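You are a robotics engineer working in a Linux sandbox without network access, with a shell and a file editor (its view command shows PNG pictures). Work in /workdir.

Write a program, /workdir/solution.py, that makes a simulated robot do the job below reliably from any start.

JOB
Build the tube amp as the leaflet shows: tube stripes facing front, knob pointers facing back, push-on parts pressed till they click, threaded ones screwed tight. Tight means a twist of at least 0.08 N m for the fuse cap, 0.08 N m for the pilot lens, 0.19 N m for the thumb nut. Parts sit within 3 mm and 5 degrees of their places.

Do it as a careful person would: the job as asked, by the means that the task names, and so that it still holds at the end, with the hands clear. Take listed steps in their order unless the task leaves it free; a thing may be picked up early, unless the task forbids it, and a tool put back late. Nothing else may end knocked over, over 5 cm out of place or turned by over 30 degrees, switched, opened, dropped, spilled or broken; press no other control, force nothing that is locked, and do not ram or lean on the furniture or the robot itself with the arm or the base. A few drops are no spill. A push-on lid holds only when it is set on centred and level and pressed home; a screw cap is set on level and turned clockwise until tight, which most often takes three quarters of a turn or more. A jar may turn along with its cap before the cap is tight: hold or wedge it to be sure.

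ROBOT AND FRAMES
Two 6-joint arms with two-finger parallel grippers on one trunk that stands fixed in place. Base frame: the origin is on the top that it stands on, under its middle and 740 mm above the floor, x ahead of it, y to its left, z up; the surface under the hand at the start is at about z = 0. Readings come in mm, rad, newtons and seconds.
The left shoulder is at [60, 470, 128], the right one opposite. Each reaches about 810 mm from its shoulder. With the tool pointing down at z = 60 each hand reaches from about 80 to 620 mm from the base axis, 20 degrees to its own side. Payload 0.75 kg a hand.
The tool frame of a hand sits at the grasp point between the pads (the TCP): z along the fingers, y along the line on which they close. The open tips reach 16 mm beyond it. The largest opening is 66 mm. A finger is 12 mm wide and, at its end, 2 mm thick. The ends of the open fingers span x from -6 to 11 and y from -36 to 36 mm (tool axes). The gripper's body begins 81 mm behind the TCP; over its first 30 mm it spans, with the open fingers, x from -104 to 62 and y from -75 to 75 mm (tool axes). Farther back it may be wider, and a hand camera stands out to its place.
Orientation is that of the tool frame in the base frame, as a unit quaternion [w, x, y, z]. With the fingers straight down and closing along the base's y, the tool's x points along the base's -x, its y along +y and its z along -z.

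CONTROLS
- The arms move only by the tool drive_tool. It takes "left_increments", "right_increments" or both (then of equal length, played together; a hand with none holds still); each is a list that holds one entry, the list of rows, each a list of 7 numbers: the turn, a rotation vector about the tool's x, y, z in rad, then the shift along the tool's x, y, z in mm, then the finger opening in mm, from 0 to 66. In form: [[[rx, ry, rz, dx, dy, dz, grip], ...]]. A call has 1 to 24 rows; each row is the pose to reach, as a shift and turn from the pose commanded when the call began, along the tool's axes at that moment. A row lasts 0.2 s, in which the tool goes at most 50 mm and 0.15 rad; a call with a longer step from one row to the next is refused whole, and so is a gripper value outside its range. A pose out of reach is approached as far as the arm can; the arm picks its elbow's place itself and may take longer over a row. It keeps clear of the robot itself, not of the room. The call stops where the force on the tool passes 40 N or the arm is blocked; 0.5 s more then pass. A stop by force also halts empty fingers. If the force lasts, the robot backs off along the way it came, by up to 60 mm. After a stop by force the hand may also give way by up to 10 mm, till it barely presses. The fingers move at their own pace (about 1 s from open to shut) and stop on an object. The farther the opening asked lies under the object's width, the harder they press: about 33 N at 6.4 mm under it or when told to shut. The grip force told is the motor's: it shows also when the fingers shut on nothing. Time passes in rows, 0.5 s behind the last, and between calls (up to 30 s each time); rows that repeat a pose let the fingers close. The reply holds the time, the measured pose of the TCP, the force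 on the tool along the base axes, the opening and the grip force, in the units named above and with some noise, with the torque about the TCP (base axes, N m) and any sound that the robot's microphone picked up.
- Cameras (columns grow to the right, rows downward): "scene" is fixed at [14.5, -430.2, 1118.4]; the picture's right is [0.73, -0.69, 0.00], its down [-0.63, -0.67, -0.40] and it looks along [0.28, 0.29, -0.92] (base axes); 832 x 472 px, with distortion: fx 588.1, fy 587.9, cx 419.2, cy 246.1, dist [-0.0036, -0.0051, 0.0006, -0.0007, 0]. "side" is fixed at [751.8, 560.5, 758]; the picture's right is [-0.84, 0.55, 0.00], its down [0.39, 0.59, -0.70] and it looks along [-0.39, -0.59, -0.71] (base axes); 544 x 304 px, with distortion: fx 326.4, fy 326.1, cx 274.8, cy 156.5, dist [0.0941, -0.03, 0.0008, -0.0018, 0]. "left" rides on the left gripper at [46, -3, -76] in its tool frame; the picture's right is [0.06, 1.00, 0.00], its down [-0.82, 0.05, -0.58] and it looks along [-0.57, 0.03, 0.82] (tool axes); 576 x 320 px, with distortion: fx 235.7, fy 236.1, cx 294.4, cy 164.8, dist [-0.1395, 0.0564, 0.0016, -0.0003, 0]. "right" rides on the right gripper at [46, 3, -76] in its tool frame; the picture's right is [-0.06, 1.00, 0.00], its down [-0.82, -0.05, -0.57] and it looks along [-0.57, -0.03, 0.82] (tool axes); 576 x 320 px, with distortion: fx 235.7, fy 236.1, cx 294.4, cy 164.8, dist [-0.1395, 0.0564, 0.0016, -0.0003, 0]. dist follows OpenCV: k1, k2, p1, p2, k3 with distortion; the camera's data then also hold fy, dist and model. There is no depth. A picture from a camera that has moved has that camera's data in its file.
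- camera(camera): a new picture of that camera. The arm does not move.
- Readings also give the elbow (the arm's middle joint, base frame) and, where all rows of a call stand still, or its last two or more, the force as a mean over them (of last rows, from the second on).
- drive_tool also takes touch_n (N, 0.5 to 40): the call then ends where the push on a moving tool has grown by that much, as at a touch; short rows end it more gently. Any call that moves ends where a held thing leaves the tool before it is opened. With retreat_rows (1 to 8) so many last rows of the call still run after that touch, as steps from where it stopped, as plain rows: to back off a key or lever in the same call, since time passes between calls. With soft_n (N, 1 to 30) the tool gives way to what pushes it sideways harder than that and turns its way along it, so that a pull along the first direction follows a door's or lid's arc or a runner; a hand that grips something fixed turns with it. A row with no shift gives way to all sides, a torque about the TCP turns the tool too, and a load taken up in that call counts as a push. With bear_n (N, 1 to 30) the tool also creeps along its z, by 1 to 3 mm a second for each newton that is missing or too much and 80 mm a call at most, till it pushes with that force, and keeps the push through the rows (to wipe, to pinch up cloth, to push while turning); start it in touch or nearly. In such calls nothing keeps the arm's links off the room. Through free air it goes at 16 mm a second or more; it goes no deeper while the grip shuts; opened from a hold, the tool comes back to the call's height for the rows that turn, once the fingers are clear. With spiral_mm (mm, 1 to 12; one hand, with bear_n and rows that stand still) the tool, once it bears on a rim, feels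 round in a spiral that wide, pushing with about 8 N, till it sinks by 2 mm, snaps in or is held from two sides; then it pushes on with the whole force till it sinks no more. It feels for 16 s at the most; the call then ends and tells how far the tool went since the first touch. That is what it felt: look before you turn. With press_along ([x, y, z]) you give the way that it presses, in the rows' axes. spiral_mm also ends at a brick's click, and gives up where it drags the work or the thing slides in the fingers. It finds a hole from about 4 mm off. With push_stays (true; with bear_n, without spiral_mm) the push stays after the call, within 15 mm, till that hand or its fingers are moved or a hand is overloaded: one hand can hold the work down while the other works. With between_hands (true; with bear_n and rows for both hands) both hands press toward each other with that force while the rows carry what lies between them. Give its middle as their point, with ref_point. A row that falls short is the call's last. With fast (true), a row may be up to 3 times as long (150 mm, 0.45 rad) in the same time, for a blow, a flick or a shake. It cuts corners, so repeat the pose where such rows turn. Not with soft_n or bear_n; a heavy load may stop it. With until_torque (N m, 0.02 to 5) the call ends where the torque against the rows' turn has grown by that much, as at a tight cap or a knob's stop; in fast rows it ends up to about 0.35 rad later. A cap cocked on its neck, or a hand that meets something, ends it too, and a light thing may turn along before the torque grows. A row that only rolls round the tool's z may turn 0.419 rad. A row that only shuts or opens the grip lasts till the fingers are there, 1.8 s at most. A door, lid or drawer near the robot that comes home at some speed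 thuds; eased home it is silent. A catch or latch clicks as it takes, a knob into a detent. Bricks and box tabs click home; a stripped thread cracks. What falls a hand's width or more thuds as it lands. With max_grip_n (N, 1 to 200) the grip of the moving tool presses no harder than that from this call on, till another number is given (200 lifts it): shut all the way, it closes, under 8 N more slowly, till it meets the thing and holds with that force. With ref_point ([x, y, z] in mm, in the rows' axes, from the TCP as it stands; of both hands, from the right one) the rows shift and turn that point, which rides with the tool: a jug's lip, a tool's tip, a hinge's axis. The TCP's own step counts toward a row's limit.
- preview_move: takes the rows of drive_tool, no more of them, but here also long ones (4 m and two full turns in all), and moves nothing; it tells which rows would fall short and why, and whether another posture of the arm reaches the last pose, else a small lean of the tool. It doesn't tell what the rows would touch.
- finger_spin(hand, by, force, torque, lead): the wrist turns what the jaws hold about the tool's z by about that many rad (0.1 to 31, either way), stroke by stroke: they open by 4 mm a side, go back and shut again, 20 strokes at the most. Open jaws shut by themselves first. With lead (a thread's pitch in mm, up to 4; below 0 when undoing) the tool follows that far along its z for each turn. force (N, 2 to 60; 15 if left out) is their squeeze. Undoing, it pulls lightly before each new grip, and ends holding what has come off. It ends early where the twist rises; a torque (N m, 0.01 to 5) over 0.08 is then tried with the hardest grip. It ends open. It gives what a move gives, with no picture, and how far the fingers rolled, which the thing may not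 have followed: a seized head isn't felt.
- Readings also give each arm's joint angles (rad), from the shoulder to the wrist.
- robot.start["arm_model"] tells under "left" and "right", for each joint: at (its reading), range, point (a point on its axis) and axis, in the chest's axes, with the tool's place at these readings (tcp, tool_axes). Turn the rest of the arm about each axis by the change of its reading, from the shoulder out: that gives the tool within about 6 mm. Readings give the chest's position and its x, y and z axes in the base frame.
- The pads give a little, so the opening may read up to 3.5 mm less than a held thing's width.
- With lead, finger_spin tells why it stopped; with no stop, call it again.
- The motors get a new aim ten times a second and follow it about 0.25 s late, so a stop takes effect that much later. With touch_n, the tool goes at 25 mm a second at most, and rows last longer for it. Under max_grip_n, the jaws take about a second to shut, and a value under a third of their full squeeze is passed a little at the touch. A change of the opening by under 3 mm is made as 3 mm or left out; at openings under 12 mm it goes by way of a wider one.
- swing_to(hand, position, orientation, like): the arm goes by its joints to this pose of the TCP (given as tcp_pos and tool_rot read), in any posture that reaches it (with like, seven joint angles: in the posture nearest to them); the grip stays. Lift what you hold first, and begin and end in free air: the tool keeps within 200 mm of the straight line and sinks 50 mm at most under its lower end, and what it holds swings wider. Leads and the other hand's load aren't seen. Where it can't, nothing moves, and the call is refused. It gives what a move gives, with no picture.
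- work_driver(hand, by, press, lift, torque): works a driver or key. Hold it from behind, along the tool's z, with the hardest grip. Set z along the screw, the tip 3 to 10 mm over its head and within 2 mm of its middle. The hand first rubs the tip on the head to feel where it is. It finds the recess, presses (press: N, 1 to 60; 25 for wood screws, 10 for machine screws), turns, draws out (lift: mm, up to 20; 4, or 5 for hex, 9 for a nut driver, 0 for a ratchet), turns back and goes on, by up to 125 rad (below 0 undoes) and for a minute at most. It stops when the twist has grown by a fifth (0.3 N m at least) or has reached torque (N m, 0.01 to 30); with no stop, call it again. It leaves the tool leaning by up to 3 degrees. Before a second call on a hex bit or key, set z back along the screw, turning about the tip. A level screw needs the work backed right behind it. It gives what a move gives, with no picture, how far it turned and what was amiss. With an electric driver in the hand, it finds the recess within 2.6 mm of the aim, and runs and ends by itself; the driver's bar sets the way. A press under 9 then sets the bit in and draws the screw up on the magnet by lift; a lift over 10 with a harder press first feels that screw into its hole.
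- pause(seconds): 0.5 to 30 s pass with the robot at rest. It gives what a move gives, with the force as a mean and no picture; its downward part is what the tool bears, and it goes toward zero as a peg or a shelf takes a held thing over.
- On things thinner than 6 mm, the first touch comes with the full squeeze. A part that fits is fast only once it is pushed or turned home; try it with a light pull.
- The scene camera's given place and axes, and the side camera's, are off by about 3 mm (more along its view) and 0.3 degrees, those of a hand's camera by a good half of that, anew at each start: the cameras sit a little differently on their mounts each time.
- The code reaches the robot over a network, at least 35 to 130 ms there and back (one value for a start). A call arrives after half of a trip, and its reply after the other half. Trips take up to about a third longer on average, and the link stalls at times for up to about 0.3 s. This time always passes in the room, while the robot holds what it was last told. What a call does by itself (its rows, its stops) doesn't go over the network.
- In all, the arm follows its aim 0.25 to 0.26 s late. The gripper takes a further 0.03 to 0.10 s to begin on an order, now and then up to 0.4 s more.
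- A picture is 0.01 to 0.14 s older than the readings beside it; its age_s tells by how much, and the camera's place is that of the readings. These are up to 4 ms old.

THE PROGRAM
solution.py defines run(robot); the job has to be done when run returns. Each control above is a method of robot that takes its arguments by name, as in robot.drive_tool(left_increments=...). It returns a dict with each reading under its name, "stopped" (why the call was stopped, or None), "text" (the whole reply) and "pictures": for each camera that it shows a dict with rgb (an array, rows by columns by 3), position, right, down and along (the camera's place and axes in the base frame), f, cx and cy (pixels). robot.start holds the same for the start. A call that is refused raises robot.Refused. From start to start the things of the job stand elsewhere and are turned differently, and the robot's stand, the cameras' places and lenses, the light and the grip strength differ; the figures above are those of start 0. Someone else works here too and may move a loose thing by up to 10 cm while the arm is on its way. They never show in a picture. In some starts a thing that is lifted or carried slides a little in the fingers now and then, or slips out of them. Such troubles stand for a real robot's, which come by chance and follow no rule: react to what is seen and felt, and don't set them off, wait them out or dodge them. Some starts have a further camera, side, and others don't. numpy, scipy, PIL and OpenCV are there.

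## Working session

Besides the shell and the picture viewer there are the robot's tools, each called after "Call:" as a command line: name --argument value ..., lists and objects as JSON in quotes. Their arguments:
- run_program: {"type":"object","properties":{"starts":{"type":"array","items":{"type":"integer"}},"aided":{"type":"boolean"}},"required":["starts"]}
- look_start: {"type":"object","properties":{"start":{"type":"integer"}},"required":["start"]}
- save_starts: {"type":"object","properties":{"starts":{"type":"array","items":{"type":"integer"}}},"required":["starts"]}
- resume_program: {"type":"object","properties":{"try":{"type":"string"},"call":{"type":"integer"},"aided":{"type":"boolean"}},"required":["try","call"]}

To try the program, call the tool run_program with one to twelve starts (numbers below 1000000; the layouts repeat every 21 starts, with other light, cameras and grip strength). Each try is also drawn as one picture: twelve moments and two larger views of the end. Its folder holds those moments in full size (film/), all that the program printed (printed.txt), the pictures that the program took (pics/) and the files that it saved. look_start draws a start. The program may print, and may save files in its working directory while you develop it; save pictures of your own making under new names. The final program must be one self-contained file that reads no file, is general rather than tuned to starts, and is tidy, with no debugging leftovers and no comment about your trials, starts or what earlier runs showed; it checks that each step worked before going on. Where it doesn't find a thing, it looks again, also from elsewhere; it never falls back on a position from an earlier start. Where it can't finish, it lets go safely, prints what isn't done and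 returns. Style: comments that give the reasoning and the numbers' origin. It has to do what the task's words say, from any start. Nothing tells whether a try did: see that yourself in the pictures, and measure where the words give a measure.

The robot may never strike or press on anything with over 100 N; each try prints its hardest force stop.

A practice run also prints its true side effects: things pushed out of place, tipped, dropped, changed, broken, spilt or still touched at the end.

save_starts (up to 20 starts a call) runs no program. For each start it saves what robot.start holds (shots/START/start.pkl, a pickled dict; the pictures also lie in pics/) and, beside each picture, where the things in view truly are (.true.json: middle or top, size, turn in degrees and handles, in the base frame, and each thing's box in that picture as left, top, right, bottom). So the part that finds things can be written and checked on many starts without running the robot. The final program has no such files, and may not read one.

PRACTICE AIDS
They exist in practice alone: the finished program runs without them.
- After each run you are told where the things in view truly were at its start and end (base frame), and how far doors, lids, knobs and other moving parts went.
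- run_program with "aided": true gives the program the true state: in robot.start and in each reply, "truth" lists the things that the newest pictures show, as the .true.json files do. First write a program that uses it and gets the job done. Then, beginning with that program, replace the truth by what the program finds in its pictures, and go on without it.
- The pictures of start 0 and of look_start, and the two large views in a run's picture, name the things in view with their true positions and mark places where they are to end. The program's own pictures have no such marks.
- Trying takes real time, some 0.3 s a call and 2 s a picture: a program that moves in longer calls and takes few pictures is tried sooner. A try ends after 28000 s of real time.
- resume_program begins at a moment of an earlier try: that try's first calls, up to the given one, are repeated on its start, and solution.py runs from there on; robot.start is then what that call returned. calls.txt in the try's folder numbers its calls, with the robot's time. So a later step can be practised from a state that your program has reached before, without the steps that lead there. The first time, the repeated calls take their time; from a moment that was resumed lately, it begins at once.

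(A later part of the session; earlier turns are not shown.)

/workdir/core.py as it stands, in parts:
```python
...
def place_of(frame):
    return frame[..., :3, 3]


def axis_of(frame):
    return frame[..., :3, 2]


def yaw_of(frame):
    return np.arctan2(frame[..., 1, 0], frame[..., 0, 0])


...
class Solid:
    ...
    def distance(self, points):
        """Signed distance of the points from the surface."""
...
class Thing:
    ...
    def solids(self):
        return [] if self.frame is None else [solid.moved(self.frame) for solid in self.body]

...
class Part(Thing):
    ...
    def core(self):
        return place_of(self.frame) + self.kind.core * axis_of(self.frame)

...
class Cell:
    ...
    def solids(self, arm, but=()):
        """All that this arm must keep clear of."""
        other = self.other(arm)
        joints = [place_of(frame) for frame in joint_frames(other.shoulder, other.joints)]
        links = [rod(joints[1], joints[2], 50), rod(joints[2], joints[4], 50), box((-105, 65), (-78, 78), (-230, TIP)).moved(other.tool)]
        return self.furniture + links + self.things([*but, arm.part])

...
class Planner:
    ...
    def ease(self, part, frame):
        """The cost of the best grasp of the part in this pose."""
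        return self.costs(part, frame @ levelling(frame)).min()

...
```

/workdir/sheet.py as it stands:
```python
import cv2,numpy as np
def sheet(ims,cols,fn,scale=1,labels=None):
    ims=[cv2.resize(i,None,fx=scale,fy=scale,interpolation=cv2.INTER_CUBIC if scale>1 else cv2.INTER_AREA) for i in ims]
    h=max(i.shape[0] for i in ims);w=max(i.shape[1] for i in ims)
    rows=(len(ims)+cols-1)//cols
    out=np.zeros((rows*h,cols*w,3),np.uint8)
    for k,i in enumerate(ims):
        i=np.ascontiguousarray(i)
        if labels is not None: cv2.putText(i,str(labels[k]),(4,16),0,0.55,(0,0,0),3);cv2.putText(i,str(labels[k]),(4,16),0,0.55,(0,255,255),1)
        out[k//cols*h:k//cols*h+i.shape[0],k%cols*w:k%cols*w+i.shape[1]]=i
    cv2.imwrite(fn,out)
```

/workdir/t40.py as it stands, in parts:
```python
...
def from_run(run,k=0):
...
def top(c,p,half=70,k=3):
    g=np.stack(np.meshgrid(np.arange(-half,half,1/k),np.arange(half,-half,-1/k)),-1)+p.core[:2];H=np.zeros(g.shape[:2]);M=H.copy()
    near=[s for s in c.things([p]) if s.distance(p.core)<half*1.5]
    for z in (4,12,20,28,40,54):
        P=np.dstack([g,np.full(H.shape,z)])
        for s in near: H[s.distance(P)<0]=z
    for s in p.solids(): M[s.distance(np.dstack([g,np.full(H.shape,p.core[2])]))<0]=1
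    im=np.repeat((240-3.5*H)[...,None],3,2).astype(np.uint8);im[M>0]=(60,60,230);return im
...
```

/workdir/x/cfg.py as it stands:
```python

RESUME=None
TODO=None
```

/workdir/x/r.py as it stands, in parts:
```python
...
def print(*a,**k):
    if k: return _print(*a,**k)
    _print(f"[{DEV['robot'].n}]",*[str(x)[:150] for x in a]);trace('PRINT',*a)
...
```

```bash
cd /workdir; cat src/h_hands.py src/i_job.py
```

```text
# ------------------------------------------------------------------------------------------------
# Handling the parts
# ------------------------------------------------------------------------------------------------

# Twists in N m. A running thread takes under 0.05. Once the part meets its seat the twist grows by 0.8 a radian,
# and the fingers slip from about 0.3 on, which makes the hand wander and shove the chassis.
SEATED_TWIST, TIGHT_TWIST = 0.11, 0.21
LEAD = 0.17  # mm that a thread advances per radian


class Fitter:
    def __init__(self, robot):
        self.cell = Cell(robot)
        self.planner = Planner(self.cell)

    def move_to(self, arm, tool, **options):
        stopped = arm.glide(tool, **options)
        if stopped:
            raise Trouble(f"the {arm.side} arm was stopped: {stopped}")

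    def sight(self, part, view, degrees, mm, frame=None):
        """Corrects the part's pose as this hand's camera sees it, first within these bounds, then within wider ones."""
        doubt = part.doubt
        for wider in (1, 4):
            part.doubt = doubt
            part.loosen(wider * np.array(degrees), wider * np.array(mm), frame)
            share = part.refine(view, self.cell.things([part]), VIEW_ERROR)
            if share and share >= 0.5:
                return True
        part.doubt = doubt
        return False

    def grip(self, part, move):
        """Goes over the part, looks at it once more, comes straight down and shuts the fingers on it."""
        cell, arm, kind = self.cell, move.arm, part.kind
        cell.park(cell.other(arm))
        arm.opening, tool = kind.opening, part.frame @ move.grasp
        cell.travel(arm, arm.joints_for(shift(z=rise_for(kind, part.frame, tool)) @ tool))
        if not self.sight(part, cell.look(arm), 1, (1.5, 1.5, 0.5)):
            raise Trouble(f"the {kind.name} does not show under the hand")
        part.straighten()
        tool = part.frame @ move.grasp
        self.move_to(arm, shift(z=HOVER / 2 + rise_for(kind, part.frame, tool) - HOVER) @ tool)
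        self.move_to(arm, tool, step=8, rest=1)
        arm.settle(tool, across=1.5, upright=1.5)
        before = arm.tool
        arm.set_fingers(0)
        if not -4.5 < arm.width - kind.width < 4:  # the pads give by up to 3.5 mm
            self.open_and_rise(arm, part)
            raise Trouble(f"the fingers missed the {kind.name}")
        # The fingers centre the part between them and turn it square to their faces.
        hold = inv((before + arm.tool) / 2) @ part.frame
        hold = aligned(pose(place_of(hold), rotation(rotation_vector(hold[:3, :3]))), axis_of(hold) * [1, 0, 1])
        middle = apply(hold, [place_of(move.grasp @ shift(PAD, 0, 8)) * [not kind.round, 0, 1]])[0]
        arm.part, part.hold = part, shift(y=-middle[1]) @ hold
        part.frame, part.doubt = arm.tool @ part.hold, np.zeros((6, 6))
        part.loosen((0.3, 1, 0.3), (0.5, 0.3, 0.5), arm.tool @ shift(PAD, 0, 8))
        part.loosen((0, 0, 3), 0, part.frame)

    def open_and_rise(self, arm, part):
        arm.set_fingers(max(part.kind.opening, arm.width + 8))
        if arm.part:
            part.move(arm.tool @ part.hold)
        arm.part = part.hold = None
        self.move_to(arm, shift(z=max(rise_for(part.kind, part.frame, arm.tool), 0)) @ arm.tool, step=10, rest=1)

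    def check_hold(self, arm, stand):
        """Looks at the held part and at what is under it. The part may have slid or swung, but only along the pads."""
        part = arm.part
        if arm.width < part.kind.width - 8:
            raise Trouble(f"the {part.kind.name} has slipped out of the fingers")
        view = self.cell.look(arm)
        self.sight(part, view, (0.2, 0.7, 0.2), (0.4, 0.2, 0.4), arm.tool @ shift(PAD, 0, 8))
        part.hold = inv(arm.tool) @ part.frame
        if stand in self.cell.boards:  # a board shifts a little whenever something is taken off it
            stand.doubt = stand.doubt + spread((0, 0, 0.5), (1.5, 1.5, 0))
            stand.refine(view, self.cell.things([stand]), VIEW_ERROR)

    def pick(self, part, move):
        """Takes the part and lifts it out of what it stands in."""
        self.grip(part, move)
        stood_in = [seat for seat in self.cell.sockets(part.kind) if seat.holds(part)]
        origin = stood_in[0] if stood_in else Seat(part.kind, None, part.frame)
        part.seat, part.way_back = None, Move(0, move.arm, move.grasp, origin, turn(Z, yaw_of(inv(origin.frame) @ part.frame)))
        self.move_to(move.arm, shift(z=max(origin.depth, 6) + HOVER) @ move.arm.tool, step=6)

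    def push_free(self, part):
        """Slides a part that lies too close to other things to be taken."""
        arm, tool, push = self.planner.plan_push(part)
        self.cell.park(self.cell.other(arm))
        arm.opening = 0.0
        self.cell.travel(arm, arm.joints_for(shift(z=60) @ tool))
        self.move_to(arm, tool, step=8, rest=1)
        arm.settle(tool, across=2, upright=2)
        self.move_to(arm, pose(push) @ tool, step=3, rest=1)
        part.move(pose(push - 6 * unit(push)) @ part.frame)
        self.move_to(arm, pose(push - 5 * unit(push)) @ tool, step=3)
        self.move_to(arm, shift(z=60) @ arm.tool, rest=1)

    def set_in(self, part, move):
        """Carries the part over its seat, aims by the camera and lowers it in."""
        cell, arm, seat = self.cell, move.arm, move.seat

        def tool(height):
            """The tool's pose for the part to be this high above home."""
            return shift(z=height) @ seat.frame @ move.spin @ inv(part.hold)

        def height():
            return place_of(arm.tool @ part.hold - seat.frame)[2]

        cell.travel(arm, arm.joints_for(tool(seat.depth + HOVER)))
        self.check_hold(arm, seat.stand)
        if not seat.depth:
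            self.move_to(arm, tool(4), step=6)
            self.move_to(arm, tool(-1.5), step=2, rest=1)
            return
        point = place_of(part.hold)
        for attempt in range(3):
            for rim, goal in zip(seat.rims, [rim + 3 for rim in seat.rims[1:]] + [seat.play]):
                arm.settle(tool(rim + 3), point, 2, 2)
                self.check_hold(arm, seat.stand)
                arm.settle(tool(rim + 3), point)
                # First only a little way in, so that the part bears lightly if it meets the rim.
                self.move_to(arm, tool(max(rim - 4, goal)), step=1.5, rest=1)
                if height() > max(rim - 2.5, goal + 1.5):
                    arm.follow([arm.joints_for(tool(rim - 1))], rest=2, force=6, point=point, pace=5)
                if height() > max(rim - 2, goal + 1.5):
                    arm.feel_for_hole(2 + attempt)
                if height() > max(rim - 2, goal + 1.5):
                    break
                if height() > goal + 1:
                    self.move_to(arm, tool(goal), step=3, rest=1)
            else:
                arm.follow([arm.joints_for(tool(seat.play - 1))], rest=2, force=6, point=point, pace=5)
                if height() > seat.play + 1.5:
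                    arm.feel_for_hole(2 + attempt)
                if height() < seat.play + 1.5:
                    return
            arm.relax()
            self.move_to(arm, shift(z=seat.depth + 5 - height()) @ arm.tool, step=4)
        raise Trouble(f"the {part.kind.name} does not go into its place")

    def press(self, arm, tool, point):
        """Pushes straight down, harder and harder, till there is a click. Says whether there was one."""
        clicks, joints = arm.clicks, arm.joints_for(tool)
        for force in (16, 23, 30, 38, 48):
            arm.follow([joints], rest=3, force=force, point=point, pace=5 if force < 32 else 40)
            if arm.clicks > clicks or place_of(arm.tool - tool)[2] < -5:
                break
        arm.relax()
        return arm.clicks > clicks

    def press_on_top(self, part):
        """Presses with the finger tips, which bear more than a grip on a smooth part does. Gives the arm and whether it clicked."""
        opening = part.kind.width - 12  # the tips then straddle a dome and the hole in a shield
        arm, tool, point = self.planner.plan_press(part, opening)
        self.cell.park(self.cell.other(arm))
        arm.opening = opening
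        self.cell.travel(arm, arm.joints_for(shift(z=2 * HOVER) @ tool))
        self.move_to(arm, shift(z=6) @ tool, step=6, rest=1)
        arm.settle(shift(z=6) @ tool, point)
        self.move_to(arm, tool, step=2)
        clicked = self.press(arm, tool, point)
        self.move_to(arm, shift(z=HOVER) @ arm.tool, step=6)
        arm.set_fingers(part.kind.opening)
        return arm, clicked

    def stroke(self, arm, part, angle, twist, step=0.12):
        """Turns the held part clockwise about its seat's axis, as far as the arm can. Says whether the twist stopped it."""
        axis = pose(place_of(part.seat.frame))
        angles = np.linspace(0, angle, int(abs(angle) / step) + 2)[1:]
        path = arm.joints_for(axis @ shift(z=-LEAD * angles) @ turn(Z, -angles) @ inv(axis) @ arm.tool)
        path = path[np.cumprod(joint_slack(path) > -0.06) > 0]
        stopped = len(path) and arm.follow(path, rest=2, force=4, point=place_of(part.hold), until_torque=twist)
        if stopped and "torque" not in stopped:
            raise Trouble(f"the {arm.side} arm was stopped: {stopped}")
        if not stopped:
            arm.relax()
        return bool(stopped)


# ------------------------------------------------------------------------------------------------
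# The job
# ------------------------------------------------------------------------------------------------

TRIES = 7  # for each step


class Job(Fitter):
    def __init__(self, robot):
        super().__init__(robot)
        self.seats = self.cell.seats

    def loose_part(self, seat):
        """The part that stands loose in the seat, or else the one of its kind that is easiest to take."""
        loose = [part for part in self.cell.parts if part.kind is seat.kind and part.seat in (None, seat)]
        if not loose:
            raise Trouble(f"no {seat.kind.name} is to be seen")
        return min(loose, key=lambda part: (not seat.holds(part), self.planner.ease(part, part.frame)))

    def bring(self, seat):
        """Brings a part to the seat, by way of other places if need be, and holds it there. Gives the last move."""
        part = self.loose_part(seat)
        for _ in range(6):
            if not self.cell.inspect(part):
                raise Trouble(f"the {part.kind.name} is not where it seemed to be")
            if self.planner.ease(part, part.frame) > 5.5:  # no grasp at all, or only such as have failed
                self.push_free(part)
                continue
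            move = self.planner.plan(part, seat)
            self.pick(part, move)
            move.arm.clicks = 0
            self.set_in(part, move)
            if move.seat is seat:
                seat.part, part.seat = part, seat
                return move
            self.open_and_rise(move.arm, part)
            part.loosen(4, 3)
        raise Trouble(f"the {part.kind.name} does not come to its place")

    def check_seated(self, seat, arm):
        """Looks at the part that the hand has just let go of. Gives how high it is above home, or None if it doesn't show."""
        part = seat.part
        self.cell.slid()
        view, offset = self.cell.look(arm), inv(seat.frame) @ part.frame
        part.frame = seat.frame @ shift(z=np.clip(offset[2, 3], 0, seat.play)) @ turn(Z, yaw_of(offset))
        part.doubt = np.zeros((6, 6))
        if not self.sight(part, view, (0.5, 0.5, 3), (0.4, 0.4, 1.5), part.frame):
            return None
        return place_of(part.frame - seat.frame)[2]

    def push_on(self, seat):
        move = self.bring(seat)
        arm, part = move.arm, seat.part
        # The guard only lies on its posts; all else clicks, some parts already while they are set in.
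        clicked = arm.clicks or seat.play and self.press(arm, seat.frame @ move.spin @ inv(part.hold), place_of(part.hold))
        self.open_and_rise(arm, part)
        height = self.check_seated(seat, arm)
        if seat.play and not clicked and height is not None:
            arm, clicked = self.press_on_top(part)
            height = self.check_seated(seat, arm)
        if not clicked and (seat.play or height is None or height > 2.5):
            raise Trouble(f"the {part.kind.name} has not gone home")
        if part.kind.marked and abs(yaw_of(inv(seat.frame) @ part.frame)) > rad(4.5):
            raise Trouble(f"the {part.kind.name} faces the wrong way")

    def screw_in(self, seat):
        if not seat.filled:
            move = self.bring(seat)
            self.stroke(move.arm, seat.part, move.stroke, TIGHT_TWIST)  # till the thread has caught, the part would lean when let go
            self.open_and_rise(move.arm, seat.part)
        part = seat.part
        for _ in range(45):  # a nut takes 38 rad, and far from the arm a stroke is short
            offset = inv(seat.frame) @ part.frame
            part.frame = seat.frame @ shift(z=np.clip(offset[2, 3], 0, seat.play)) @ turn(Z, yaw_of(offset))
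            move = self.planner.plan_stroke(part)
            self.grip(part, move)
            seated = self.stroke(move.arm, part, move.stroke, SEATED_TWIST)
            # A stop takes the load off, so that a second, slow twist starts from nothing and proves the tightness.
            tight = seated and self.stroke(move.arm, part, 0.6, TIGHT_TWIST, 0.04)
            self.open_and_rise(move.arm, part)
            self.cell.slid()
            if tight:
                height = self.check_seated(seat, move.arm)
                if height is None or height < 2.5:
                    return
                # Tight while still high: the thread is crossed.
                self.grip(part, move)
                self.stroke(move.arm, part, -1.5, 1)
                self.open_and_rise(move.arm, part)
        raise Trouble(f"the {part.kind.name} does not get tight")

    def fill(self, seat):
        (self.screw_in if seat.torque else self.push_on)(seat)
        seat.part.frame, seat.fast, self.planner.snags = seat.frame, True, []

    def empty_hands(self):
        """Puts back what a hand holds, unless it stands in its seat or is gone."""
        for arm in self.cell.arms:
            part = arm.part
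            if part:
                arm.relax()
                part.move(arm.tool @ part.hold)
            if part and arm.width < part.kind.width - 8:
                arm.part = part.hold = None
                self.cell.lose(part)
            elif part:
                if not part.seat:
                    self.move_to(arm, shift(z=HOVER) @ arm.tool, step=6)
                    self.set_in(part, part.way_back)
                self.open_and_rise(arm, part)

    def recover(self, seat):
        """After a trouble: frees the hands and makes sure of where things are."""
        cell = self.cell
        self.planner.snags += [arm.tool for arm in cell.arms]
        self.empty_hands()
        cell.follow_stands()
        part = seat.part
        if seat.filled:
            part.seat = None
            if cell.inspect(part) and seat.torque and seat.holds(part) and axis_of(part.frame)[2] > np.cos(rad(8)):
                part.seat = seat  # its thread has caught
        for kind in KINDS.values():
            if cell.missing(kind) and (kind is seat.kind or kind in cell.last_seen):
                cell.look_for(kind)

    def persist(self, step, remedy):
        """Tries a step, with the remedy before each further try. Says whether it worked."""
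        for attempt in range(TRIES):
            try:
                if attempt:
                    remedy()
                step()
                return True
            except (Trouble, self.cell.robot.Refused) as trouble:
                print(f"Trouble: {trouble}.")
        return False

    def build(self):
        if not self.persist(self.cell.get_to_know, self.empty_hands):
            raise Trouble("the things are not found")
        for seat in self.seats:
            # A part that is in its seat, though not proved fast, doesn't stand in the way of the next steps.
            if not self.persist(lambda: self.fill(seat), lambda: self.recover(seat)) and not seat.filled:
                raise Trouble(f"the {seat.kind.name} can't be fitted")
            self.empty_hands()

    def withdraw(self):
        """Lets go and takes the arms away, as far as that can be done."""
        try:
            self.empty_hands()
        except (Trouble, self.cell.robot.Refused):
            for arm in self.cell.arms:
                if arm.part:
                    arm.glide(shift(z=-60) @ arm.tool, step=4, touch_n=8)
                    self.open_and_rise(arm, arm.part)
        for arm in self.cell.arms:
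            self.cell.park(arm)


def run(robot):
    job = Job(robot)
    for stage in (job.build, job.withdraw):
        try:
            stage()
        except (Trouble, robot.Refused) as trouble:
            print(f"Stopped: {trouble}.")
    left = [seat.kind.name for seat in job.seats if not seat.fast]
    print("Not done: " + ", ".join(left) if left else "The amp is built.")
```

```bash
cd /workdir; ls runs | tail -20; cat go.sh tr.sh sm.sh; ls x; ./sm.sh 033_start4 "INSPECT|EXAMINE|TROUBLE|PLAN" 200 | head -40
```

```text
031_start15
031_start16
031_start3
031_start9
032_start1
032_start15
032_start16
032_start2
032_start3
032_start4
032_start6
032_start9
033_start10
033_start11
033_start2
033_start4
033_start5
033_start7
033_start8
033_start9
#!/bin/bash
# go.sh "RESUME" "TODO" [extra]
printf "\nRESUME=$1\nTODO=$2\n" > x/cfg.py; python3 build.py x/dev.py x/cfg.py x/r.py $3
#!/bin/bash
# tr.sh run from to  : trace lines between calls
awk -v a=$2 -v b=$3 '{n=substr($1,2)+0; if(n>=a&&n<=b)print}' runs/$1/trace.txt | sed 's/ \+/ /g; s/\[ /[/g; s/stopped in row/STOP/; s/(right hand)//; s/(left hand)//; s/(the readings are from after the stop)//' | cut -c1-${4:-190}
#!/bin/bash
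# sm.sh run pattern [width]
grep -E "$2" runs/$1/trace.txt | sed 's/ \+/ /g; s/\[ /[/g; s/stopped in row/STOP/; s/(right hand)//; s/(left hand)//; s/(the readings are from after the stop)//; s/{.bear_n[^}]*}//; s/the \(left\|right\) tool went since the first touch/went/; s/{.until_torque.: /{/; s/{.max_grip_n.: /{g/' | cut -c1-${3:-170}
base.py
cal.py
cfg.py
dev.py
e1.py
e2.py
e3.py
e4.py
e5.py
e6.py
k1.py
n1.py
r.py
s1.py
s2.py
[134] EXAMINE fuse cap v2 [126, 3, 100]
[136] EXAMINE fuse cap v3 [125, 12, 100]
[136] INSPECT fuse cap@[484. -296. 7.] ax[-0. 0. -100.] 
[136] PLAN_PUSH TROUBLE the fingers find no room at the fuse cap
[136] FILL TROUBLE the fingers find no room at the fuse cap
[143] EXAMINE fuse cap v2 [133, 16, 100]
[143] INSPECT fuse cap@[484. -296. 7.] ax[-0. -0. -100.] 
[143] PLAN_PUSH TROUBLE the fingers find no room at the fuse cap
[143] FILL TROUBLE the fingers find no room at the fuse cap
[152] EXAMINE fuse cap v2 [137, 17, 100]
[152] INSPECT fuse cap@[484. -295. 7.] ax[0. -0. -100.] 
[152] PLAN_PUSH TROUBLE the fingers find no room at the fuse cap
[152] FILL TROUBLE the fingers find no room at the fuse cap
[160] EXAMINE fuse cap v2 [135, 16, 100]
[160] INSPECT fuse cap@[484. -295. 7.] ax[0. 0. -100.] 
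[160] PLAN_PUSH TROUBLE the fingers find no room at the fuse cap
[160] FILL TROUBLE the fingers find no room at the fuse cap
[168] EXAMINE fuse cap v2 [128, 15, 100]
[168] INSPECT fuse cap@[484. -296. 7.] ax[-0. -0. -100.] 
[168] PLAN_PUSH TROUBLE the fingers find no room at the fuse cap
[168] FILL TROUBLE the fingers find no room at the fuse cap
[176] EXAMINE fuse cap v2 [128, 12, 100]
[176] INSPECT fuse cap@[484. -295. 7.] ax[0. 0. -100.] 
[176] PLAN_PUSH TROUBLE the fingers find no room at the fuse cap
[176] FILL TROUBLE the fingers find no room at the fuse cap
[184] EXAMINE fuse cap v2 [128, 17, 100]
[184] INSPECT fuse cap@[484. -296. 7.] ax[0. -0. -100.] 
[184] PLAN_PUSH TROUBLE the fingers find no room at the fuse cap
[184] FILL TROUBLE the fingers find no room at the fuse cap
```

```bash
cd /workdir; cat iv.py lv.py t40.py sv2.py; cat x/log.py 2>/dev/null | head -150
```

```text
# iv.py kind run:call ... : the looks of the inspection ending at that call, cropped round the part's estimate
from lv import *
def inspection(run,call):
    L=looks(run);ks=[k for k in sorted(L) if k<=call];out=[]
    while ks and 'inspect' in L[ks[-1]]['tag'] and (not out or out[0]['call']-ks[-1]<5): out.insert(0,L[ks.pop()])
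    return out
def target(l,kind,v):
    P=[p for p in parts_of(l) if p.kind.name.startswith(kind)];return min(P,key=lambda p:angle_between(p.core-v.eye,v.frame[:3,:3]@np.array([0,-.25,1])))
if __name__=='__main__':
    ims=[];tags=[]
    for a in sys.argv[2:]:
        run,call=a.split(':');ls=inspection(run,int(call))
        for l in (ls+[None]*5)[:5]:
            if l is None: ims.append(np.zeros((240,240,3),np.uint8));tags.append('');continue
            v=view_of(l);p=target(l,sys.argv[1],v);ims.append(draw(l,2,(60,p.core),over=l is ls[-1] or l is ls[0]));tags.append(f"{run[9:]}:{l['call']} {p.core.round().astype(int)}")
    sheet(ims,5,'v/a.png',1,tags)
# lv.py run call [call...] : pictures of looks with the model drawn in
import sys,json,pickle,os
from dv import *
from sheet import sheet
from PIL import Image
def looks(run):
    d=pickle.load(open(f'runs/{run}/log.pkl','rb'));fs=[f for f in sorted(glob.glob(f'runs/{run}/pics/*.json'),key=lambda f:int(os.path.basename(f).split('_')[0])) if ('left' in f or 'right' in f) and '/000_' not in f and 'true' not in f]
    assert len(fs)>=len(d['log']),(len(fs),len(d['log']))
    for l,f in zip(d['log'],fs[len(fs)-len(d["log"]):]): l['file']=f
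    return {l['call']:l for l in d['log']}
def view_of(l):
    pic=json.load(open(l['file']));pic['rgb']=np.array(Image.open(l['file'][:-4]+'png').convert('RGB'));v=View(pic,l['side']);a=l['arms'][l['side']=='right']
    v.frame=l['frame'];v.doubt=l['vdoubt'];v.rgb=pic['rgb'];v.block_fingers(inv(l['frame'])@l['tool'],l['width']);return v
def parts_of(l):
    out=[]
    for d in l['parts']:
        p=Part(KINDS[d['kind']],d['frame']);p.doubt=d['doubt'];p.hold=d['hold'];p.seat=d['seat'];out.append(p)
        if d['marked']: p.shape=Marked(p.kind.shape)
    return out
def draw(l,k=2,half=None,over=True):
    v=view_of(l);im=canvas(v,k);P=parts_of(l)
    if over:
        for p in P:
            if norm(p.core-v.eye)<330: e,_=p.shape.marks(apply(inv(p.frame),[v.eye])[0]);mark(im,v,apply(p.frame,e[:,:3]),(0,255,0),k,r=0 if k<3 else 1)
        f=l['stands'][0][0];mark(im,v,apply(f,CHASSIS.edges[:,:3]),(0,255,255),k,r=0)
    if half: im=crop(im,v,l['tool'][:3,3]+10*l['tool'][:3,2] if not isinstance(half,tuple) else half[1],half if not isinstance(half,tuple) else half[0],k)
    return im
if __name__=='__main__':
    L=looks(sys.argv[1]);half=int(sys.argv[2]);cs=[int(a) for a in sys.argv[3:]];k=3 if half and half<70 else 2 if half else 1
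    sheet([draw(L[c],k if half else 2,half) for c in cs],min(len(cs),4 if half else 2),'v/a.png',1 if half else .7,[str(c) for c in cs])
from dv import *
import t34
from sv import *
def from_run(run,k=0):
    d=pickle.load(open(f'runs/{run}/log.pkl','rb'));n=int(run.split('start')[1])%21
    class R: start=dict(pickle.load(open(f'shots/{n}/start.pkl','rb')),**d['start'])
    c=Cell(R);st=d['snap'][k] if k<100 else [l for l in d['log'] if l['call']<=k][-1]
    for a,x in zip(c.arms,st['arms']): a.errors,a.doubt=x['errors'],x['doubt'];a.joints=a.joints_for(shift(200,np.sign(a.shoulder[1])*560,300)@HAND_DOWN)
    for s,(f,x) in zip((c.chassis,*c.boards,c.leaflet),st['stands']): s.frame,s.doubt=f,x
    for x in st['parts']:
        p=Part(KINDS[x['kind']],x['frame']);c.parts.append(p)
        if x['seat'] is not None: p.seat=c.seats[x['seat']]
    c.unseen=[];return c
def top(c,p,half=70,k=3):
    g=np.stack(np.meshgrid(np.arange(-half,half,1/k),np.arange(half,-half,-1/k)),-1)+p.core[:2];H=np.zeros(g.shape[:2]);M=H.copy()
    near=[s for s in c.things([p]) if s.distance(p.core)<half*1.5]
    for z in (4,12,20,28,40,54):
        P=np.dstack([g,np.full(H.shape,z)])
        for s in near: H[s.distance(P)<0]=z
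    for s in p.solids(): M[s.distance(np.dstack([g,np.full(H.shape,p.core[2])]))<0]=1
    im=np.repeat((240-3.5*H)[...,None],3,2).astype(np.uint8);im[M>0]=(60,60,230);return im
def wedged(c):
    P=Planner(c);out=[]
    for p in c.parts:
        lv=turn(Z,np.arctan2(-p.frame[2,1],-p.frame[2,0])*(abs(p.frame[2,2])<.98))
        if not p.seat and np.isinf(P.costs(p,p.frame@lv)).all(): out.append(p)
    return out
def cells():
    for n in (2,6,7,18,13): yield n,t34.load22(n)
    for r in('031_start3','031_start16','031_start9','031_start15'): yield r[9:],from_run(r)
if __name__=='__main__':
    ims=[];tags=[]
    for n,c in cells():
        for p in wedged(c): ims.append(top(c,p,65,2));tags.append(f'{n} {p.kind.name}');print(n,p.kind.name,p.core.round(),axis_of(p.frame))
    sheet(ims,5,'v/a.png',1,tags)
# survey data of a full run: load(run) -> cell (no parts), views, found parts
from lv import *
def load(run):
    d=pickle.load(open(f'runs/{run}/log.pkl','rb'));n=int(run.split('start')[1])%21
    class R: start=dict(pickle.load(open(f'shots/{n}/start.pkl','rb')),**d['start'])
    c=Cell(R);st=d['snap'][0]
    for a,x in zip(c.arms,st['arms']): a.errors,a.doubt=x['errors'],x['doubt'];a.joints=a.joints_for(shift(200,np.sign(a.shoulder[1])*560,300)@HAND_DOWN)
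    for s,(f,x) in zip((c.chassis,*c.boards,c.leaflet),st['stands']): s.frame,s.doubt=f,x
    V=[]
    for k,l in looks(run).items():
        if k<=st['call']: v=view_of(l);v.joints=l['joints'];v.call=k;c.arms[l['side']=='right'].locate(v);V.append(v)
    c.unseen=[];return c,V,parts_of(st)
def ortho(c,V,xs,ys,z=10,k=2):
    g=np.stack(np.meshgrid(np.arange(xs[0],xs[1],1/k),np.arange(ys[1],ys[0],-1/k),[z]),-1)[:,:,0];best=np.full(g.shape[:2],1e9);im=np.zeros(g.shape,np.uint8)
    for v in V:
        uv=v.project(g);ok=v.shows(uv)&(((g-v.eye)@v.frame[:3,2])>0);d=norm(g-v.eye,axis=-1)+1.5*norm((g-v.eye)[...,:2],axis=-1);m=ok&(d<best);best[m]=d[m]
        im[m]=cv2.remap(v.rgb,uv[...,0].astype(np.float32),uv[...,1].astype(np.float32),cv2.INTER_CUBIC)[m]
    return im
if __name__=='__main__':
    ims=[]
    for r in sys.argv[1:]:
        c,V,P=load(r);im=ortho(c,V,(60,620),(-600,-180),k=1.1);ims.append(im);print(r,[(p.kind.name,p.core.round()) for p in P if p.kind.name in('fuse cap','pilot lens','thumb nut')])
    sheet(ims,2,'v/a.png',1,sys.argv[1:])
```

```bash
cd /workdir; cat x/dev.py x/r.py; python3 iv.py fuse 033_start4:136 033_start4:143
```

```text
# ---- development wrapper: logs pictures, calls and state
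import pickle,time,sys,os,json,traceback,builtins
np.set_printoptions(precision=1,suppress=True,linewidth=220)
LOG=[];MOT=[];SNAP=[];TR=open('trace.txt','w') if __name__!='core' else sys.stdout;DEV={}
TNAMES={'tube shield':'shield','filter capacitor':'capacitor','power tube':'power tube','rectifier tube':'rectifier','small tube':'small tube','amp knob':'knob','tube guard':'guard'}
def trace(*a): print(f"[{DEV['robot'].n}]",*a,file=TR,flush=True)
def things(r):
    t=r.get('truth');return t if isinstance(t,list) or t is None else t['things']
def extra(r):
    L=[l for l in r['text'].split('\n') if not l.startswith(('left_','right_','time','chest','truth','stops so')) and 'joints allow' not in l]
    return ' | '.join(l[:300].split('; the commanded')[0] for l in L if l.strip())
def stack(): return '>'.join(f.name for f in traceback.extract_stack() if f.filename==stack.__code__.co_filename and f.name not in('stack','call','run','wrapped','drive','follow','glide','<lambda>','run0','<module>','logged_look'))
class Logged:
    def __init__(s,robot): s.r=robot;s.start=robot.start;s.n=0;s.last=robot.start;s.truth=things(robot.start);DEV['robot']=s
    def __getattr__(s,name):
        f=getattr(s.r,name)
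        if name=='Refused': return f
        def call(**kw):
            r=f(**kw);s.n+=1;s.truth=things(r) or s.truth
            if name!='camera':
                s.last=r;h='left' if 'left_increments' in kw else 'right';o={k:(np.round(v,2).tolist() if isinstance(v,list) else v) for k,v in kw.items() if 'increments' not in k}
                a=DEV['cell'].arms[h=='right'] if 'cell' in DEV else None;rows=kw.get(h+'_increments',[[]])[0]
                q=r[h+'_tool_rot'];MOT.append(dict(n=s.n,h=h,rows=rows,o=o,name=name,r={k:r[k] for k in r if k.startswith(h) or k in('stopped','time')},tag=stack(),text=extra(r)))
                q=r[h+'_tool_rot'];R=Rotation.from_quat([*q[1:],q[0]]).as_matrix();T=a.tool_at(solve_joints(a.shoulder,pose(r[h+'_tcp_pos'],R))) if a else np.eye(4)
                if a and a.__dict__.get('errors') is not None and DEV['cell'].chassis.frame is not None: T=inv(DEV['cell'].chassis.frame)@T
                trace('   ',h[0],'>'.join(stack().split('>')[-2:]),len(rows),o or '',f"t{r['time']:.0f} p{place_of(T)} w{r[h+'_width']} F{np.array(r[h+'_ft_force'])} Tz{np.dot(r[h+'_wrist_torque'],R[:,2]):.2f}/{r[h+'_wrist_torque'][2]:.2f}",extra(r))
            return r
        return call
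def state(c):
    j=DEV.get('job');S=j.seats if j else []
    return dict(call=DEV['robot'].n,arms=[{k:np.copy(getattr(a,k)) for k in('errors','doubt','friction','opening','command')} for a in c.arms],
      stands=[(s.frame,s.doubt) for s in(c.chassis,*c.boards,c.leaflet)],unseen=bool(c.unseen),mistakes=[(k.name,p) for k,p in c.mistakes],fast=[s.fast for s in S],
      parts=[dict(kind=p.kind.name,frame=p.frame,doubt=p.doubt.copy(),hold=p.hold,seat=S.index(p.seat) if p.seat else None,marked=isinstance(p.shape,Marked)) for p in c.parts])
def restore(j,st):
    c=j.cell
    for a,d in zip(c.arms,st['arms']):
        for k in('errors','doubt','friction','opening'): v=d[k];setattr(a,k,v if v.ndim else float(v))
        a.command=a.joints+a.friction-SAG
    for s,(f,d) in zip((c.chassis,*c.boards,c.leaflet),st['stands']): s.frame,s.doubt=f,d
    c.parts=[];c.unseen=[]
    for s,f in zip(j.seats,st.get('fast',[])): s.fast=f
    for d in st['parts']:
        p=Part(KINDS[d['kind']],d['frame']);p.doubt=d['doubt'];c.parts.append(p)
        if d['marked']: p.shape=Marked(p.kind.shape)
        if d['seat'] is not None: p.seat=j.seats[d['seat']];p.seat.part=p
    c.mistakes=[(KINDS[k],p) for k,p in st.get('mistakes',[])]
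def begin(robot,resume=None):
    """resume=(try folder, call): the state saved at that call"""
    robot=Logged(robot)
    if resume:
        now=robot.start;robot.start=pickle.load(open(f"/workdir/shots/{int(resume[0].split('start')[1])%21}/start.pkl",'rb'))
        d=pickle.load(open(f'/workdir/runs/{resume[0]}/log.pkl','rb'));robot.start=dict(robot.start,**d['start']);robot.n=resume[1]
    j=Job(robot)
    if resume:
        r=robot.pause(seconds=0.5)
        for a in j.cell.arms: a.note(r)
        restore(j,[s for s in d['log']+d['snap'] if s['call']==resume[1]][-1]);SNAP.extend(s for s in d['snap'] if s['call']<=resume[1])
    return j
def snap(j): SNAP.append(state(j.cell));dump()
_jinit=Job.__init__
def _j(j,robot): _jinit(j,robot);DEV['job']=j
Job.__init__=_j
def where(p,s):
    f=inv(s.frame)@p.frame;return f"rel{place_of(f)} tilt{np.degrees(angle_between(axis_of(f),Z)):.1f} yaw{np.degrees(yaw_of(f)):.0f}"
def wrap_method(cls,name,after):
    f=getattr(cls,name)
    def wrapped(self,*a,**k):
        try: r=f(self,*a,**k)
        except Trouble as e: trace(name.upper(),'TROUBLE',e);raise
        try: trace(name.upper(),after(self,r,*a,**k))
        except Exception as e: trace('devbug',repr(e))
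        return r
    setattr(cls,name,wrapped)
def tilt_of(T): return round(np.degrees(angle_between(axis_of(T),-Z)))
wrap_method(Cell,'inspect',lambda c,r,p:f"{'' if r else 'TROUBLE the '}{describe(p)} {truth_of(p)}")
wrap_method(Cell,'examine',lambda c,r,p,v:f"{p.kind.name} v{len(v)} {[round(100*x) for x in r]}")
wrap_method(Planner,'plan',lambda s,m,p,seat:f"{p.kind.name} {m.arm.side} cost {m.cost:.1f} tilt {tilt_of(p.frame@m.grasp)}/{tilt_of(m.seat.frame@m.spin@m.grasp)} at {apply(m.grasp,[[PAD,0,7.5]])[0]} to {'seat' if m.seat is seat else place_of(m.seat.frame)} stroke {m.stroke:.1f}")
wrap_method(Planner,'plan_stroke',lambda s,m,p:f"{m.arm.side} cost {m.cost:.1f} tilt {tilt_of(m.grasp)} stroke {m.stroke:.1f}")
wrap_method(Fitter,'sight',lambda s,r,p,v,*a:f"{r} {getattr(p,'share',0) or 0:.2f} moved {getattr(p,'moved',0)} {where(p,p.seat) if p.seat else ''} {truth_of(p)}")
_refine=Thing.refine
def _r(t,*a,**k):
    f=t.frame;t.share=_refine(t,*a,**k);d=twist_between(f,t.frame);t.moved=np.r_[np.degrees(d[:3]),d[3:]];return t.share
Thing.refine=_r
_look=Cell.look
def logged_look(c,arm):
    v=_look(c,arm);LOG.append(dict(state(c),side=arm.side,frame=v.frame,vdoubt=v.doubt,joints=v.joints,tracked=v.tracked,width=arm.width,tool=arm.tool,tag=stack(),truth=DEV['robot'].truth))
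    trace('  look',arm.side[0],'tracked' if v.tracked else '');return v
Cell.look=logged_look
_init=Cell.__init__
def _i(c,robot): _init(c,robot);DEV['cell']=c
Cell.__init__=_i
def truth_of(p,frame=None):
    c=DEV['cell'];T=DEV['robot'].truth
    if not T: return ''
    DEV['tc']=tc=([t for t in T if t['name']=='amp chassis'] or [DEV.get('tc')])[0]
    if tc is None: return ''
    g=c.chassis.frame@inv(shift(*tc['centre'][:2])@turn(Z,rad(tc['yaw']))@shift(0,1));f=inv(g)@(p.frame if frame is None else frame)
    mid=apply(f,[[0,0,p.kind.height/2]])[0];ts=sorted([t for t in T if TNAMES.get(t['name'])==p.kind.name],key=lambda t:norm(mid-t['centre']))
    if not ts or norm(mid-ts[0]['centre'])>60: return ''
    t=ts[0];return f"TRUE-est {t['centre']-mid} tilt {t['tilt']}/{np.degrees(angle_between(axis_of(f),Z)):.0f}"+(f" yaw {np.degrees(wrap(rad(t['yaw'])-yaw_of(f))):.0f}" if p.kind.marked or not p.kind.round else '')
def describe(p): return f"{p.kind.name}@{p.core.round()} ax{(axis_of(p.frame)*100).round()}"
def dump(): pickle.dump(dict(log=LOG,mot=MOT,snap=SNAP,start={k:x if k!='pictures' else {n:{a:b for a,b in p.items() if a!='rgb'} for n,p in x.items()} for k,x in DEV['robot'].start.items()}),open('log.pkl','wb'))
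def held(arm):
    p=arm.part;f=arm.tool@p.hold;return f
def rel(f,s): f=inv(s.frame)@f;return f"rel{place_of(f)} tilt{np.degrees(angle_between(axis_of(f),Z)):.1f} yaw{np.degrees(yaw_of(f)):.0f}"
wrap_method(Fitter,'set_in',lambda s,r,p,m:rel(held(m.arm),m.seat))
wrap_method(Fitter,'press',lambda s,r,a,*k:f"{r} "+(rel(held(a),a.part.seat) if a.part else ''))
wrap_method(Fitter,'stroke',lambda s,r,a,p,*k:f"{r} "+rel(held(a),p.seat))
wrap_method(Planner,'plan_push',lambda s,r,p:f"{describe(p)} {r[0].side} tilt {tilt_of(r[1])} at {place_of(r[1])} push {r[2]}")
wrap_method(Planner,'plan_press',lambda s,r,p,o:f"{r[0].side} tilt {tilt_of(r[1])}")
_fill=Job.fill
def _f(j,s):
    i=j.seats.index(s);trace('SEAT',i,s.kind.name)
    try: _fill(j,s)
    except Trouble as e: trace('FILL TROUBLE',e);raise
    DONE.append(f"{i}@{DEV['robot'].n}");snap(j)
Job.fill=_f;DONE=[]
_print=print
def print(*a,**k):
    if k: return _print(*a,**k)
    _print(f"[{DEV['robot'].n}]",*[str(x)[:150] for x in a]);trace('PRINT',*a)
wrap_method(Job,'check_seated',lambda j,r,s,a:f"{r and round(r,1)} {where(s.part,s)} {truth_of(s.part)}")
wrap_method(Cell,'find_parts',lambda c,r,*a:'missing '+str([k.name for k in KINDS.values() if c.missing(k)])+' '+' '.join(describe(p) for p in r if len(r)<4 or p.kind.count==1))
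def run(robot):
    j=begin(robot,RESUME);c=j.cell;t0=time.process_time();w0=time.time()
    try:
        if not RESUME: j.persist(c.get_to_know,j.empty_hands);snap(j);DONE.append(f"known@{DEV['robot'].n}")
        for i in TODO or range(19):
            s=j.seats[i]
            if not s.fast and not j.persist(lambda:j.fill(s),lambda:j.recover(s)) and not s.filled: raise Trouble('seat %d'%i)
            j.empty_hands()
    except Trouble as e: print('GAVE UP',e)
    except Exception as e: _print('CRASH',repr(e),[(f.name,f.lineno) for f in traceback.extract_tb(e.__traceback__)][-4:])
    try: j.withdraw()
    except Exception as e: _print('withdraw',repr(e))
    dump();_print(DONE[-1:],len(DONE),f'cpu {time.process_time()-t0:.0f} wall {time.time()-w0:.0f}');trace('DONE',*DONE)
```

View /workdir/v/a.png

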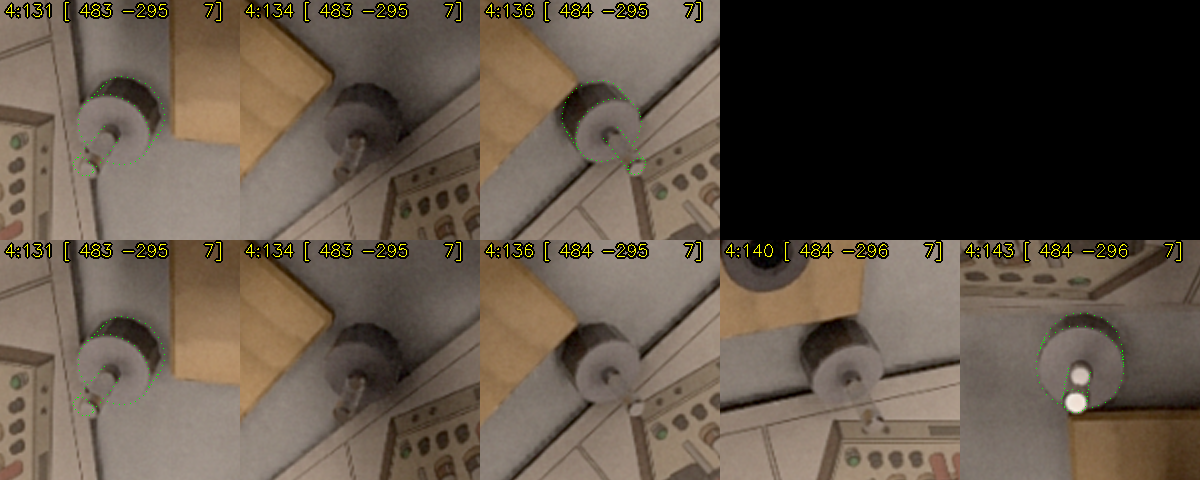

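```bash
cd /workdir; cat dv.py | head -40; cat > t50.py <<'E'
from t40 import *
ims=[];tags=[]
for run,call in (('033_start4',136),('033_start8',140),('033_start7',140),('033_start11',140)):
    c=from_run(run,call);P=Planner(c)
    for p in c.parts:
        if p.kind.name=='fuse cap':
            print(run,p.core.round(),axis_of(p.frame).round(2),'ease',P.ease(p,p.frame),'leaflet',place_of(c.leaflet.frame).round(),np.degrees(yaw_of(c.leaflet.frame)).round(), 'dist leaflet',c.leaflet.solids()[0].distance(p.core), 'board',c.boards[1].solids()[0].distance(p.core))
            ims.append(top(c,p,100,1.5));tags.append(run)
sheet(ims,4,'v/a.png',1,tags)
E
python3 t50.py
```

```text
# offline drawing helpers
from core import *
import pickle,time,glob
from sheet import sheet
np.set_printoptions(precision=2,suppress=True,linewidth=170)
def _u(): pass
def canvas(v,k=2,g=.7): return cv2.resize((255*(v.rgb[...,::-1]/255)**g).astype(np.uint8),None,fx=k,fy=k,interpolation=cv2.INTER_CUBIC)
def mark(im,v,P,c=(0,255,0),k=2,r=1):
    for u in v.project(np.atleast_2d(P)[:,:3]):
        if r: cv2.circle(im,tuple(((u+.5)*k-.5).round().astype(int)),r,c,-1)
        else:
            x,y=((u+.5)*k-.5).round().astype(int)
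            if 0<=y<im.shape[0] and 0<=x<im.shape[1]: im[y,x]=c
def wire(s):
    h=s.half
    if s.round: P=np.vstack([ring(0,0,z,h[0],0,40)[:,:3] for z in(-h[2],h[2])])
    else:
        P=[]
        for a in range(3):
            for sg in itertools.product((-1,1),repeat=2):
                t=np.linspace(-1,1,int(h[a]/1.5)+2);P.append(np.insert(np.tile(sg,(len(t),1)).astype(float),a,t,1)*h)
        P=np.vstack(P)
    return apply(s.frame,P)
def crop(im,v,P,half,k=2):
    u=(v.project(np.atleast_2d(P))[0]*k).astype(int);h=int(half*k)
    return np.pad(im,((h,h),(h,h),(0,0)))[max(u[1],0):max(u[1],0)+2*h,max(u[0],0):max(u[0],0)+2*h]
def readpose(l,h):
    q=l[h+'_tool_rot'];return pose(l[h+'_tcp_pos'],Rotation.from_quat([*q[1:],q[0]]).as_matrix())
033_start4 [ 484. -295.    7.] [ 0.  0. -1.] ease inf leaflet [ 502. -424.    0.] 1.0 dist leaflet 16.92175126221599 board 18.628589725224487
033_start8 [ 492. -309.    5.] [ 0.   0.1 -1. ] ease inf leaflet [ 509. -411.    0.] 1.0 dist leaflet 16.739326416672057 board 23.998969421115078
033_start7 [ 501. -391.   10.] [-0.7  0.4  0.6] ease 0.538020317127662 leaflet [ 515. -417.   -0.] 0.0 dist leaflet 17.034055081816987 board 30.903441728676928
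033_start11 [ 431. -301.   20.] [ 0.7 -0.7 -0. ] ease 0.6494837360740767 leaflet [ 502. -368.    0.] -1.0 dist leaflet 71.95516060363954 board 12.252970815497608
```

View /workdir/v/a.png

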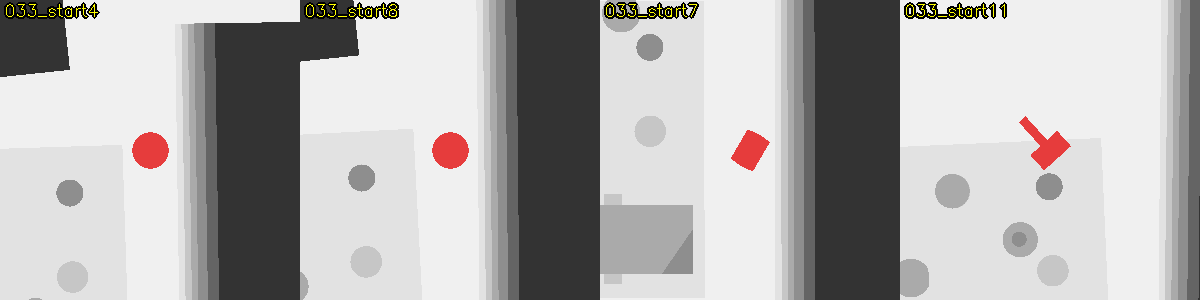

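```bash
cd /workdir; ./sm.sh 033_start11 "INSPECT|TROUBLE|PLAN|SET_IN" 170 | head -60
```

```text
[136] INSPECT fuse cap@[431. -301. 20.] ax[65. -76. -0.] 
[136] PLAN fuse cap right cost 27.4 tilt 15/15 at [-2.4 -0.2 27.4] to [254. -252.2 12.1] stroke 0.0
[150] SET_IN rel[0. 0.9 0. ] tilt0.4 yaw-6
[157] INSPECT fuse cap@[239. -229. 12.] ax[-49. 87. 0.] 
[157] PLAN fuse cap right cost 26.5 tilt 0/0 at [-2.5 -0.4 28. ] to [104.2 -226. 12.1] stroke 0.0
[167] SET_IN rel[0.6 0.2 -0.6] tilt0.3 yaw-8
[174] INSPECT fuse cap@[81. -212. 11.] ax[-86. 51. 0.] 
[174] PLAN fuse cap right cost 23.1 tilt 45/45 at [-1.7 -0.3 29.8] to [430.6 -324.7 8.5] stroke 0.0
[190] SET_IN rel[0.2 -0.1 -0.2] tilt0.2 yaw61
[198] INSPECT fuse cap@[433. -327. 38.] ax[0. 0. 100.] 
[198] PLAN fuse cap right cost 21.6 tilt 0/0 at [-0. -0. 30.5] to [431.9 -326.3 8.5] stroke 0.0
[213] SET_IN rel[0.8 -0.1 1.8] tilt0.3 yaw-80
[220] INSPECT fuse cap@[432. -324. 38.] ax[0. -0. 100.] 
[220] PLAN fuse cap right cost 21.9 tilt 0/0 at [0. -0. 25.5] to [430.8 -323.9 8.5] stroke 0.0
[238] SET_IN rel[-0.2 0.3 1.2] tilt0.2 yaw120
[244] INSPECT fuse cap@[431. -327. 38.] ax[-0. 0. 100.] 
[244] PLAN fuse cap right cost 22.4 tilt 0/0 at [0. -0. 30.5] to [431.2 -325.7 8.5] stroke 0.0
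[259] SET_IN rel[0.1 0.2 1.6] tilt0.3 yaw-160
[261] FILL TROUBLE the fuse cap does not come to its place
[267] INSPECT fuse cap@[430. -326. 38.] ax[-0. 0. 100.] 
[267] PLAN fuse cap right cost 21.8 tilt 0/0 at [-0. -0. 25.5] to [429.2 -326.3 8.6] stroke 0.0
[281] SET_IN rel[0.1 0.3 1.6] tilt0.2 yaw-110
[287] INSPECT fuse cap@[428. -328. 38.] ax[0. 0. 100.] 
[287] PLAN fuse cap right cost 21.8 tilt 0/0 at [0. 0. 25.5] to [428.3 -326.7 8.7] stroke 0.0
[301] SET_IN rel[0.5 0.2 1.4] tilt0.1 yaw80
[307] INSPECT fuse cap@[427. -329. 39.] ax[-0. 0. 100.] 
[307] PLAN fuse cap right cost 22.0 tilt 0/0 at [0. -0. 30.5] to [426.3 -328. 8.7] stroke 0.0
[322] SET_IN rel[-0.8 -0.1 1.4] tilt0.2 yaw-0
[329] INSPECT fuse cap@[425. -332. 38.] ax[0. 0. 100.] 
[329] PLAN fuse cap right cost 21.5 tilt 0/0 at [0. 0. 25.5] to [425.2 -330.5 8.7] stroke 0.0
[342] SET_IN rel[-0.1 1.2 1.6] tilt0.2 yaw20
[349] INSPECT fuse cap@[423. -332. 38.] ax[-0. 0. 100.] 
[349] PLAN fuse cap right cost 21.8 tilt 0/0 at [0. 0. 25.5] to [423.4 -331.9 8.7] stroke 0.0
[365] SET_IN rel[-0.2 0.5 1.4] tilt0.1 yaw0
[372] INSPECT fuse cap@[421. -333. 38.] ax[0. 0. 100.] 
[372] PLAN fuse cap right cost 21.5 tilt 0/0 at [-0. -0. 30.5] to [421.4 -331.7 8.8] stroke 0.0
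[388] SET_IN rel[0.3 -0.1 1.3] tilt0.2 yaw0
[390] FILL TROUBLE the fuse cap does not come to its place
[397] INSPECT fuse cap@[420. -333. 38.] ax[0. -0. 100.] 
[397] PLAN fuse cap right cost 22.1 tilt 0/0 at [-0. -0. 25.5] to [420.1 -332.5 8.8] stroke 0.0
[422] SET_IN rel[3.7 4.7 -0.1] tilt0.1 yaw-18
[431] INSPECT fuse cap@[430. -319. 15.] ax[0. -0. -100.] 
[431] PLAN_PUSH fuse cap@[430. -319. 15.] ax[0. -0. -100.] right tilt 29 at [397.9 -320.4 30.6] push [32.4 15.6 0. ]
[446] INSPECT fuse cap@[469. -314. 11.] ax[-92. -3. 40.] 
[446] PLAN fuse cap right cost 22.9 tilt 21/45 at [-1.8 0. 29.8] to [417. -335.2 9. ] stroke 0.0
[466] SET_IN rel[-1.2 0.3 -2. ] tilt0.2 yaw40
[473] INSPECT fuse cap@[416. -336. 38.] ax[0. -0. 100.] 
[473] PLAN fuse cap right cost 21.5 tilt 0/0 at [-0. -0. 25.5] to [417. -335.2 9. ] stroke 0.0
[512] SET_IN rel[1.4 -0.8 2.5] tilt0.2 yaw50
[519] INSPECT fuse cap@[394. -376. 37.] ax[-12. -20. 97.] 
[519] PLAN fuse cap right cost 27.4 tilt 47/30 at [1.3 1.7 29.3] to [226. -203.8 12.1] stroke 0.0
[531] SET_IN rel[-0.4 -0.9 0.1] tilt0.3 yaw127
[539] INSPECT fuse cap@[235. -233. 12.] ax[55. -84. -0.] 
[539] PLAN fuse cap right cost 26.5 tilt 0/0 at [-2.5 -0.1 28. ] to [55.8 -226. 12.1] stroke 0.0
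[549] SET_IN rel[0.1 0.2 0.8] tilt0.2 yaw-1
[551] FILL TROUBLE the fuse cap does not come to its place
[561] INSPECT fuse cap@[81. -213. 11.] ax[87. 50. 0.] 
[561] PLAN fuse cap right cost 26.7 tilt 0/0 at [-2.5 0.1 28. ] to [320. -256. 12.1] stroke 0.0
[572] SET_IN rel[0.7 -0.3 0.3] tilt0.4 yaw1
[579] INSPECT fuse cap@[321. -228. 12.] ax[0. 100. 0.] 
```

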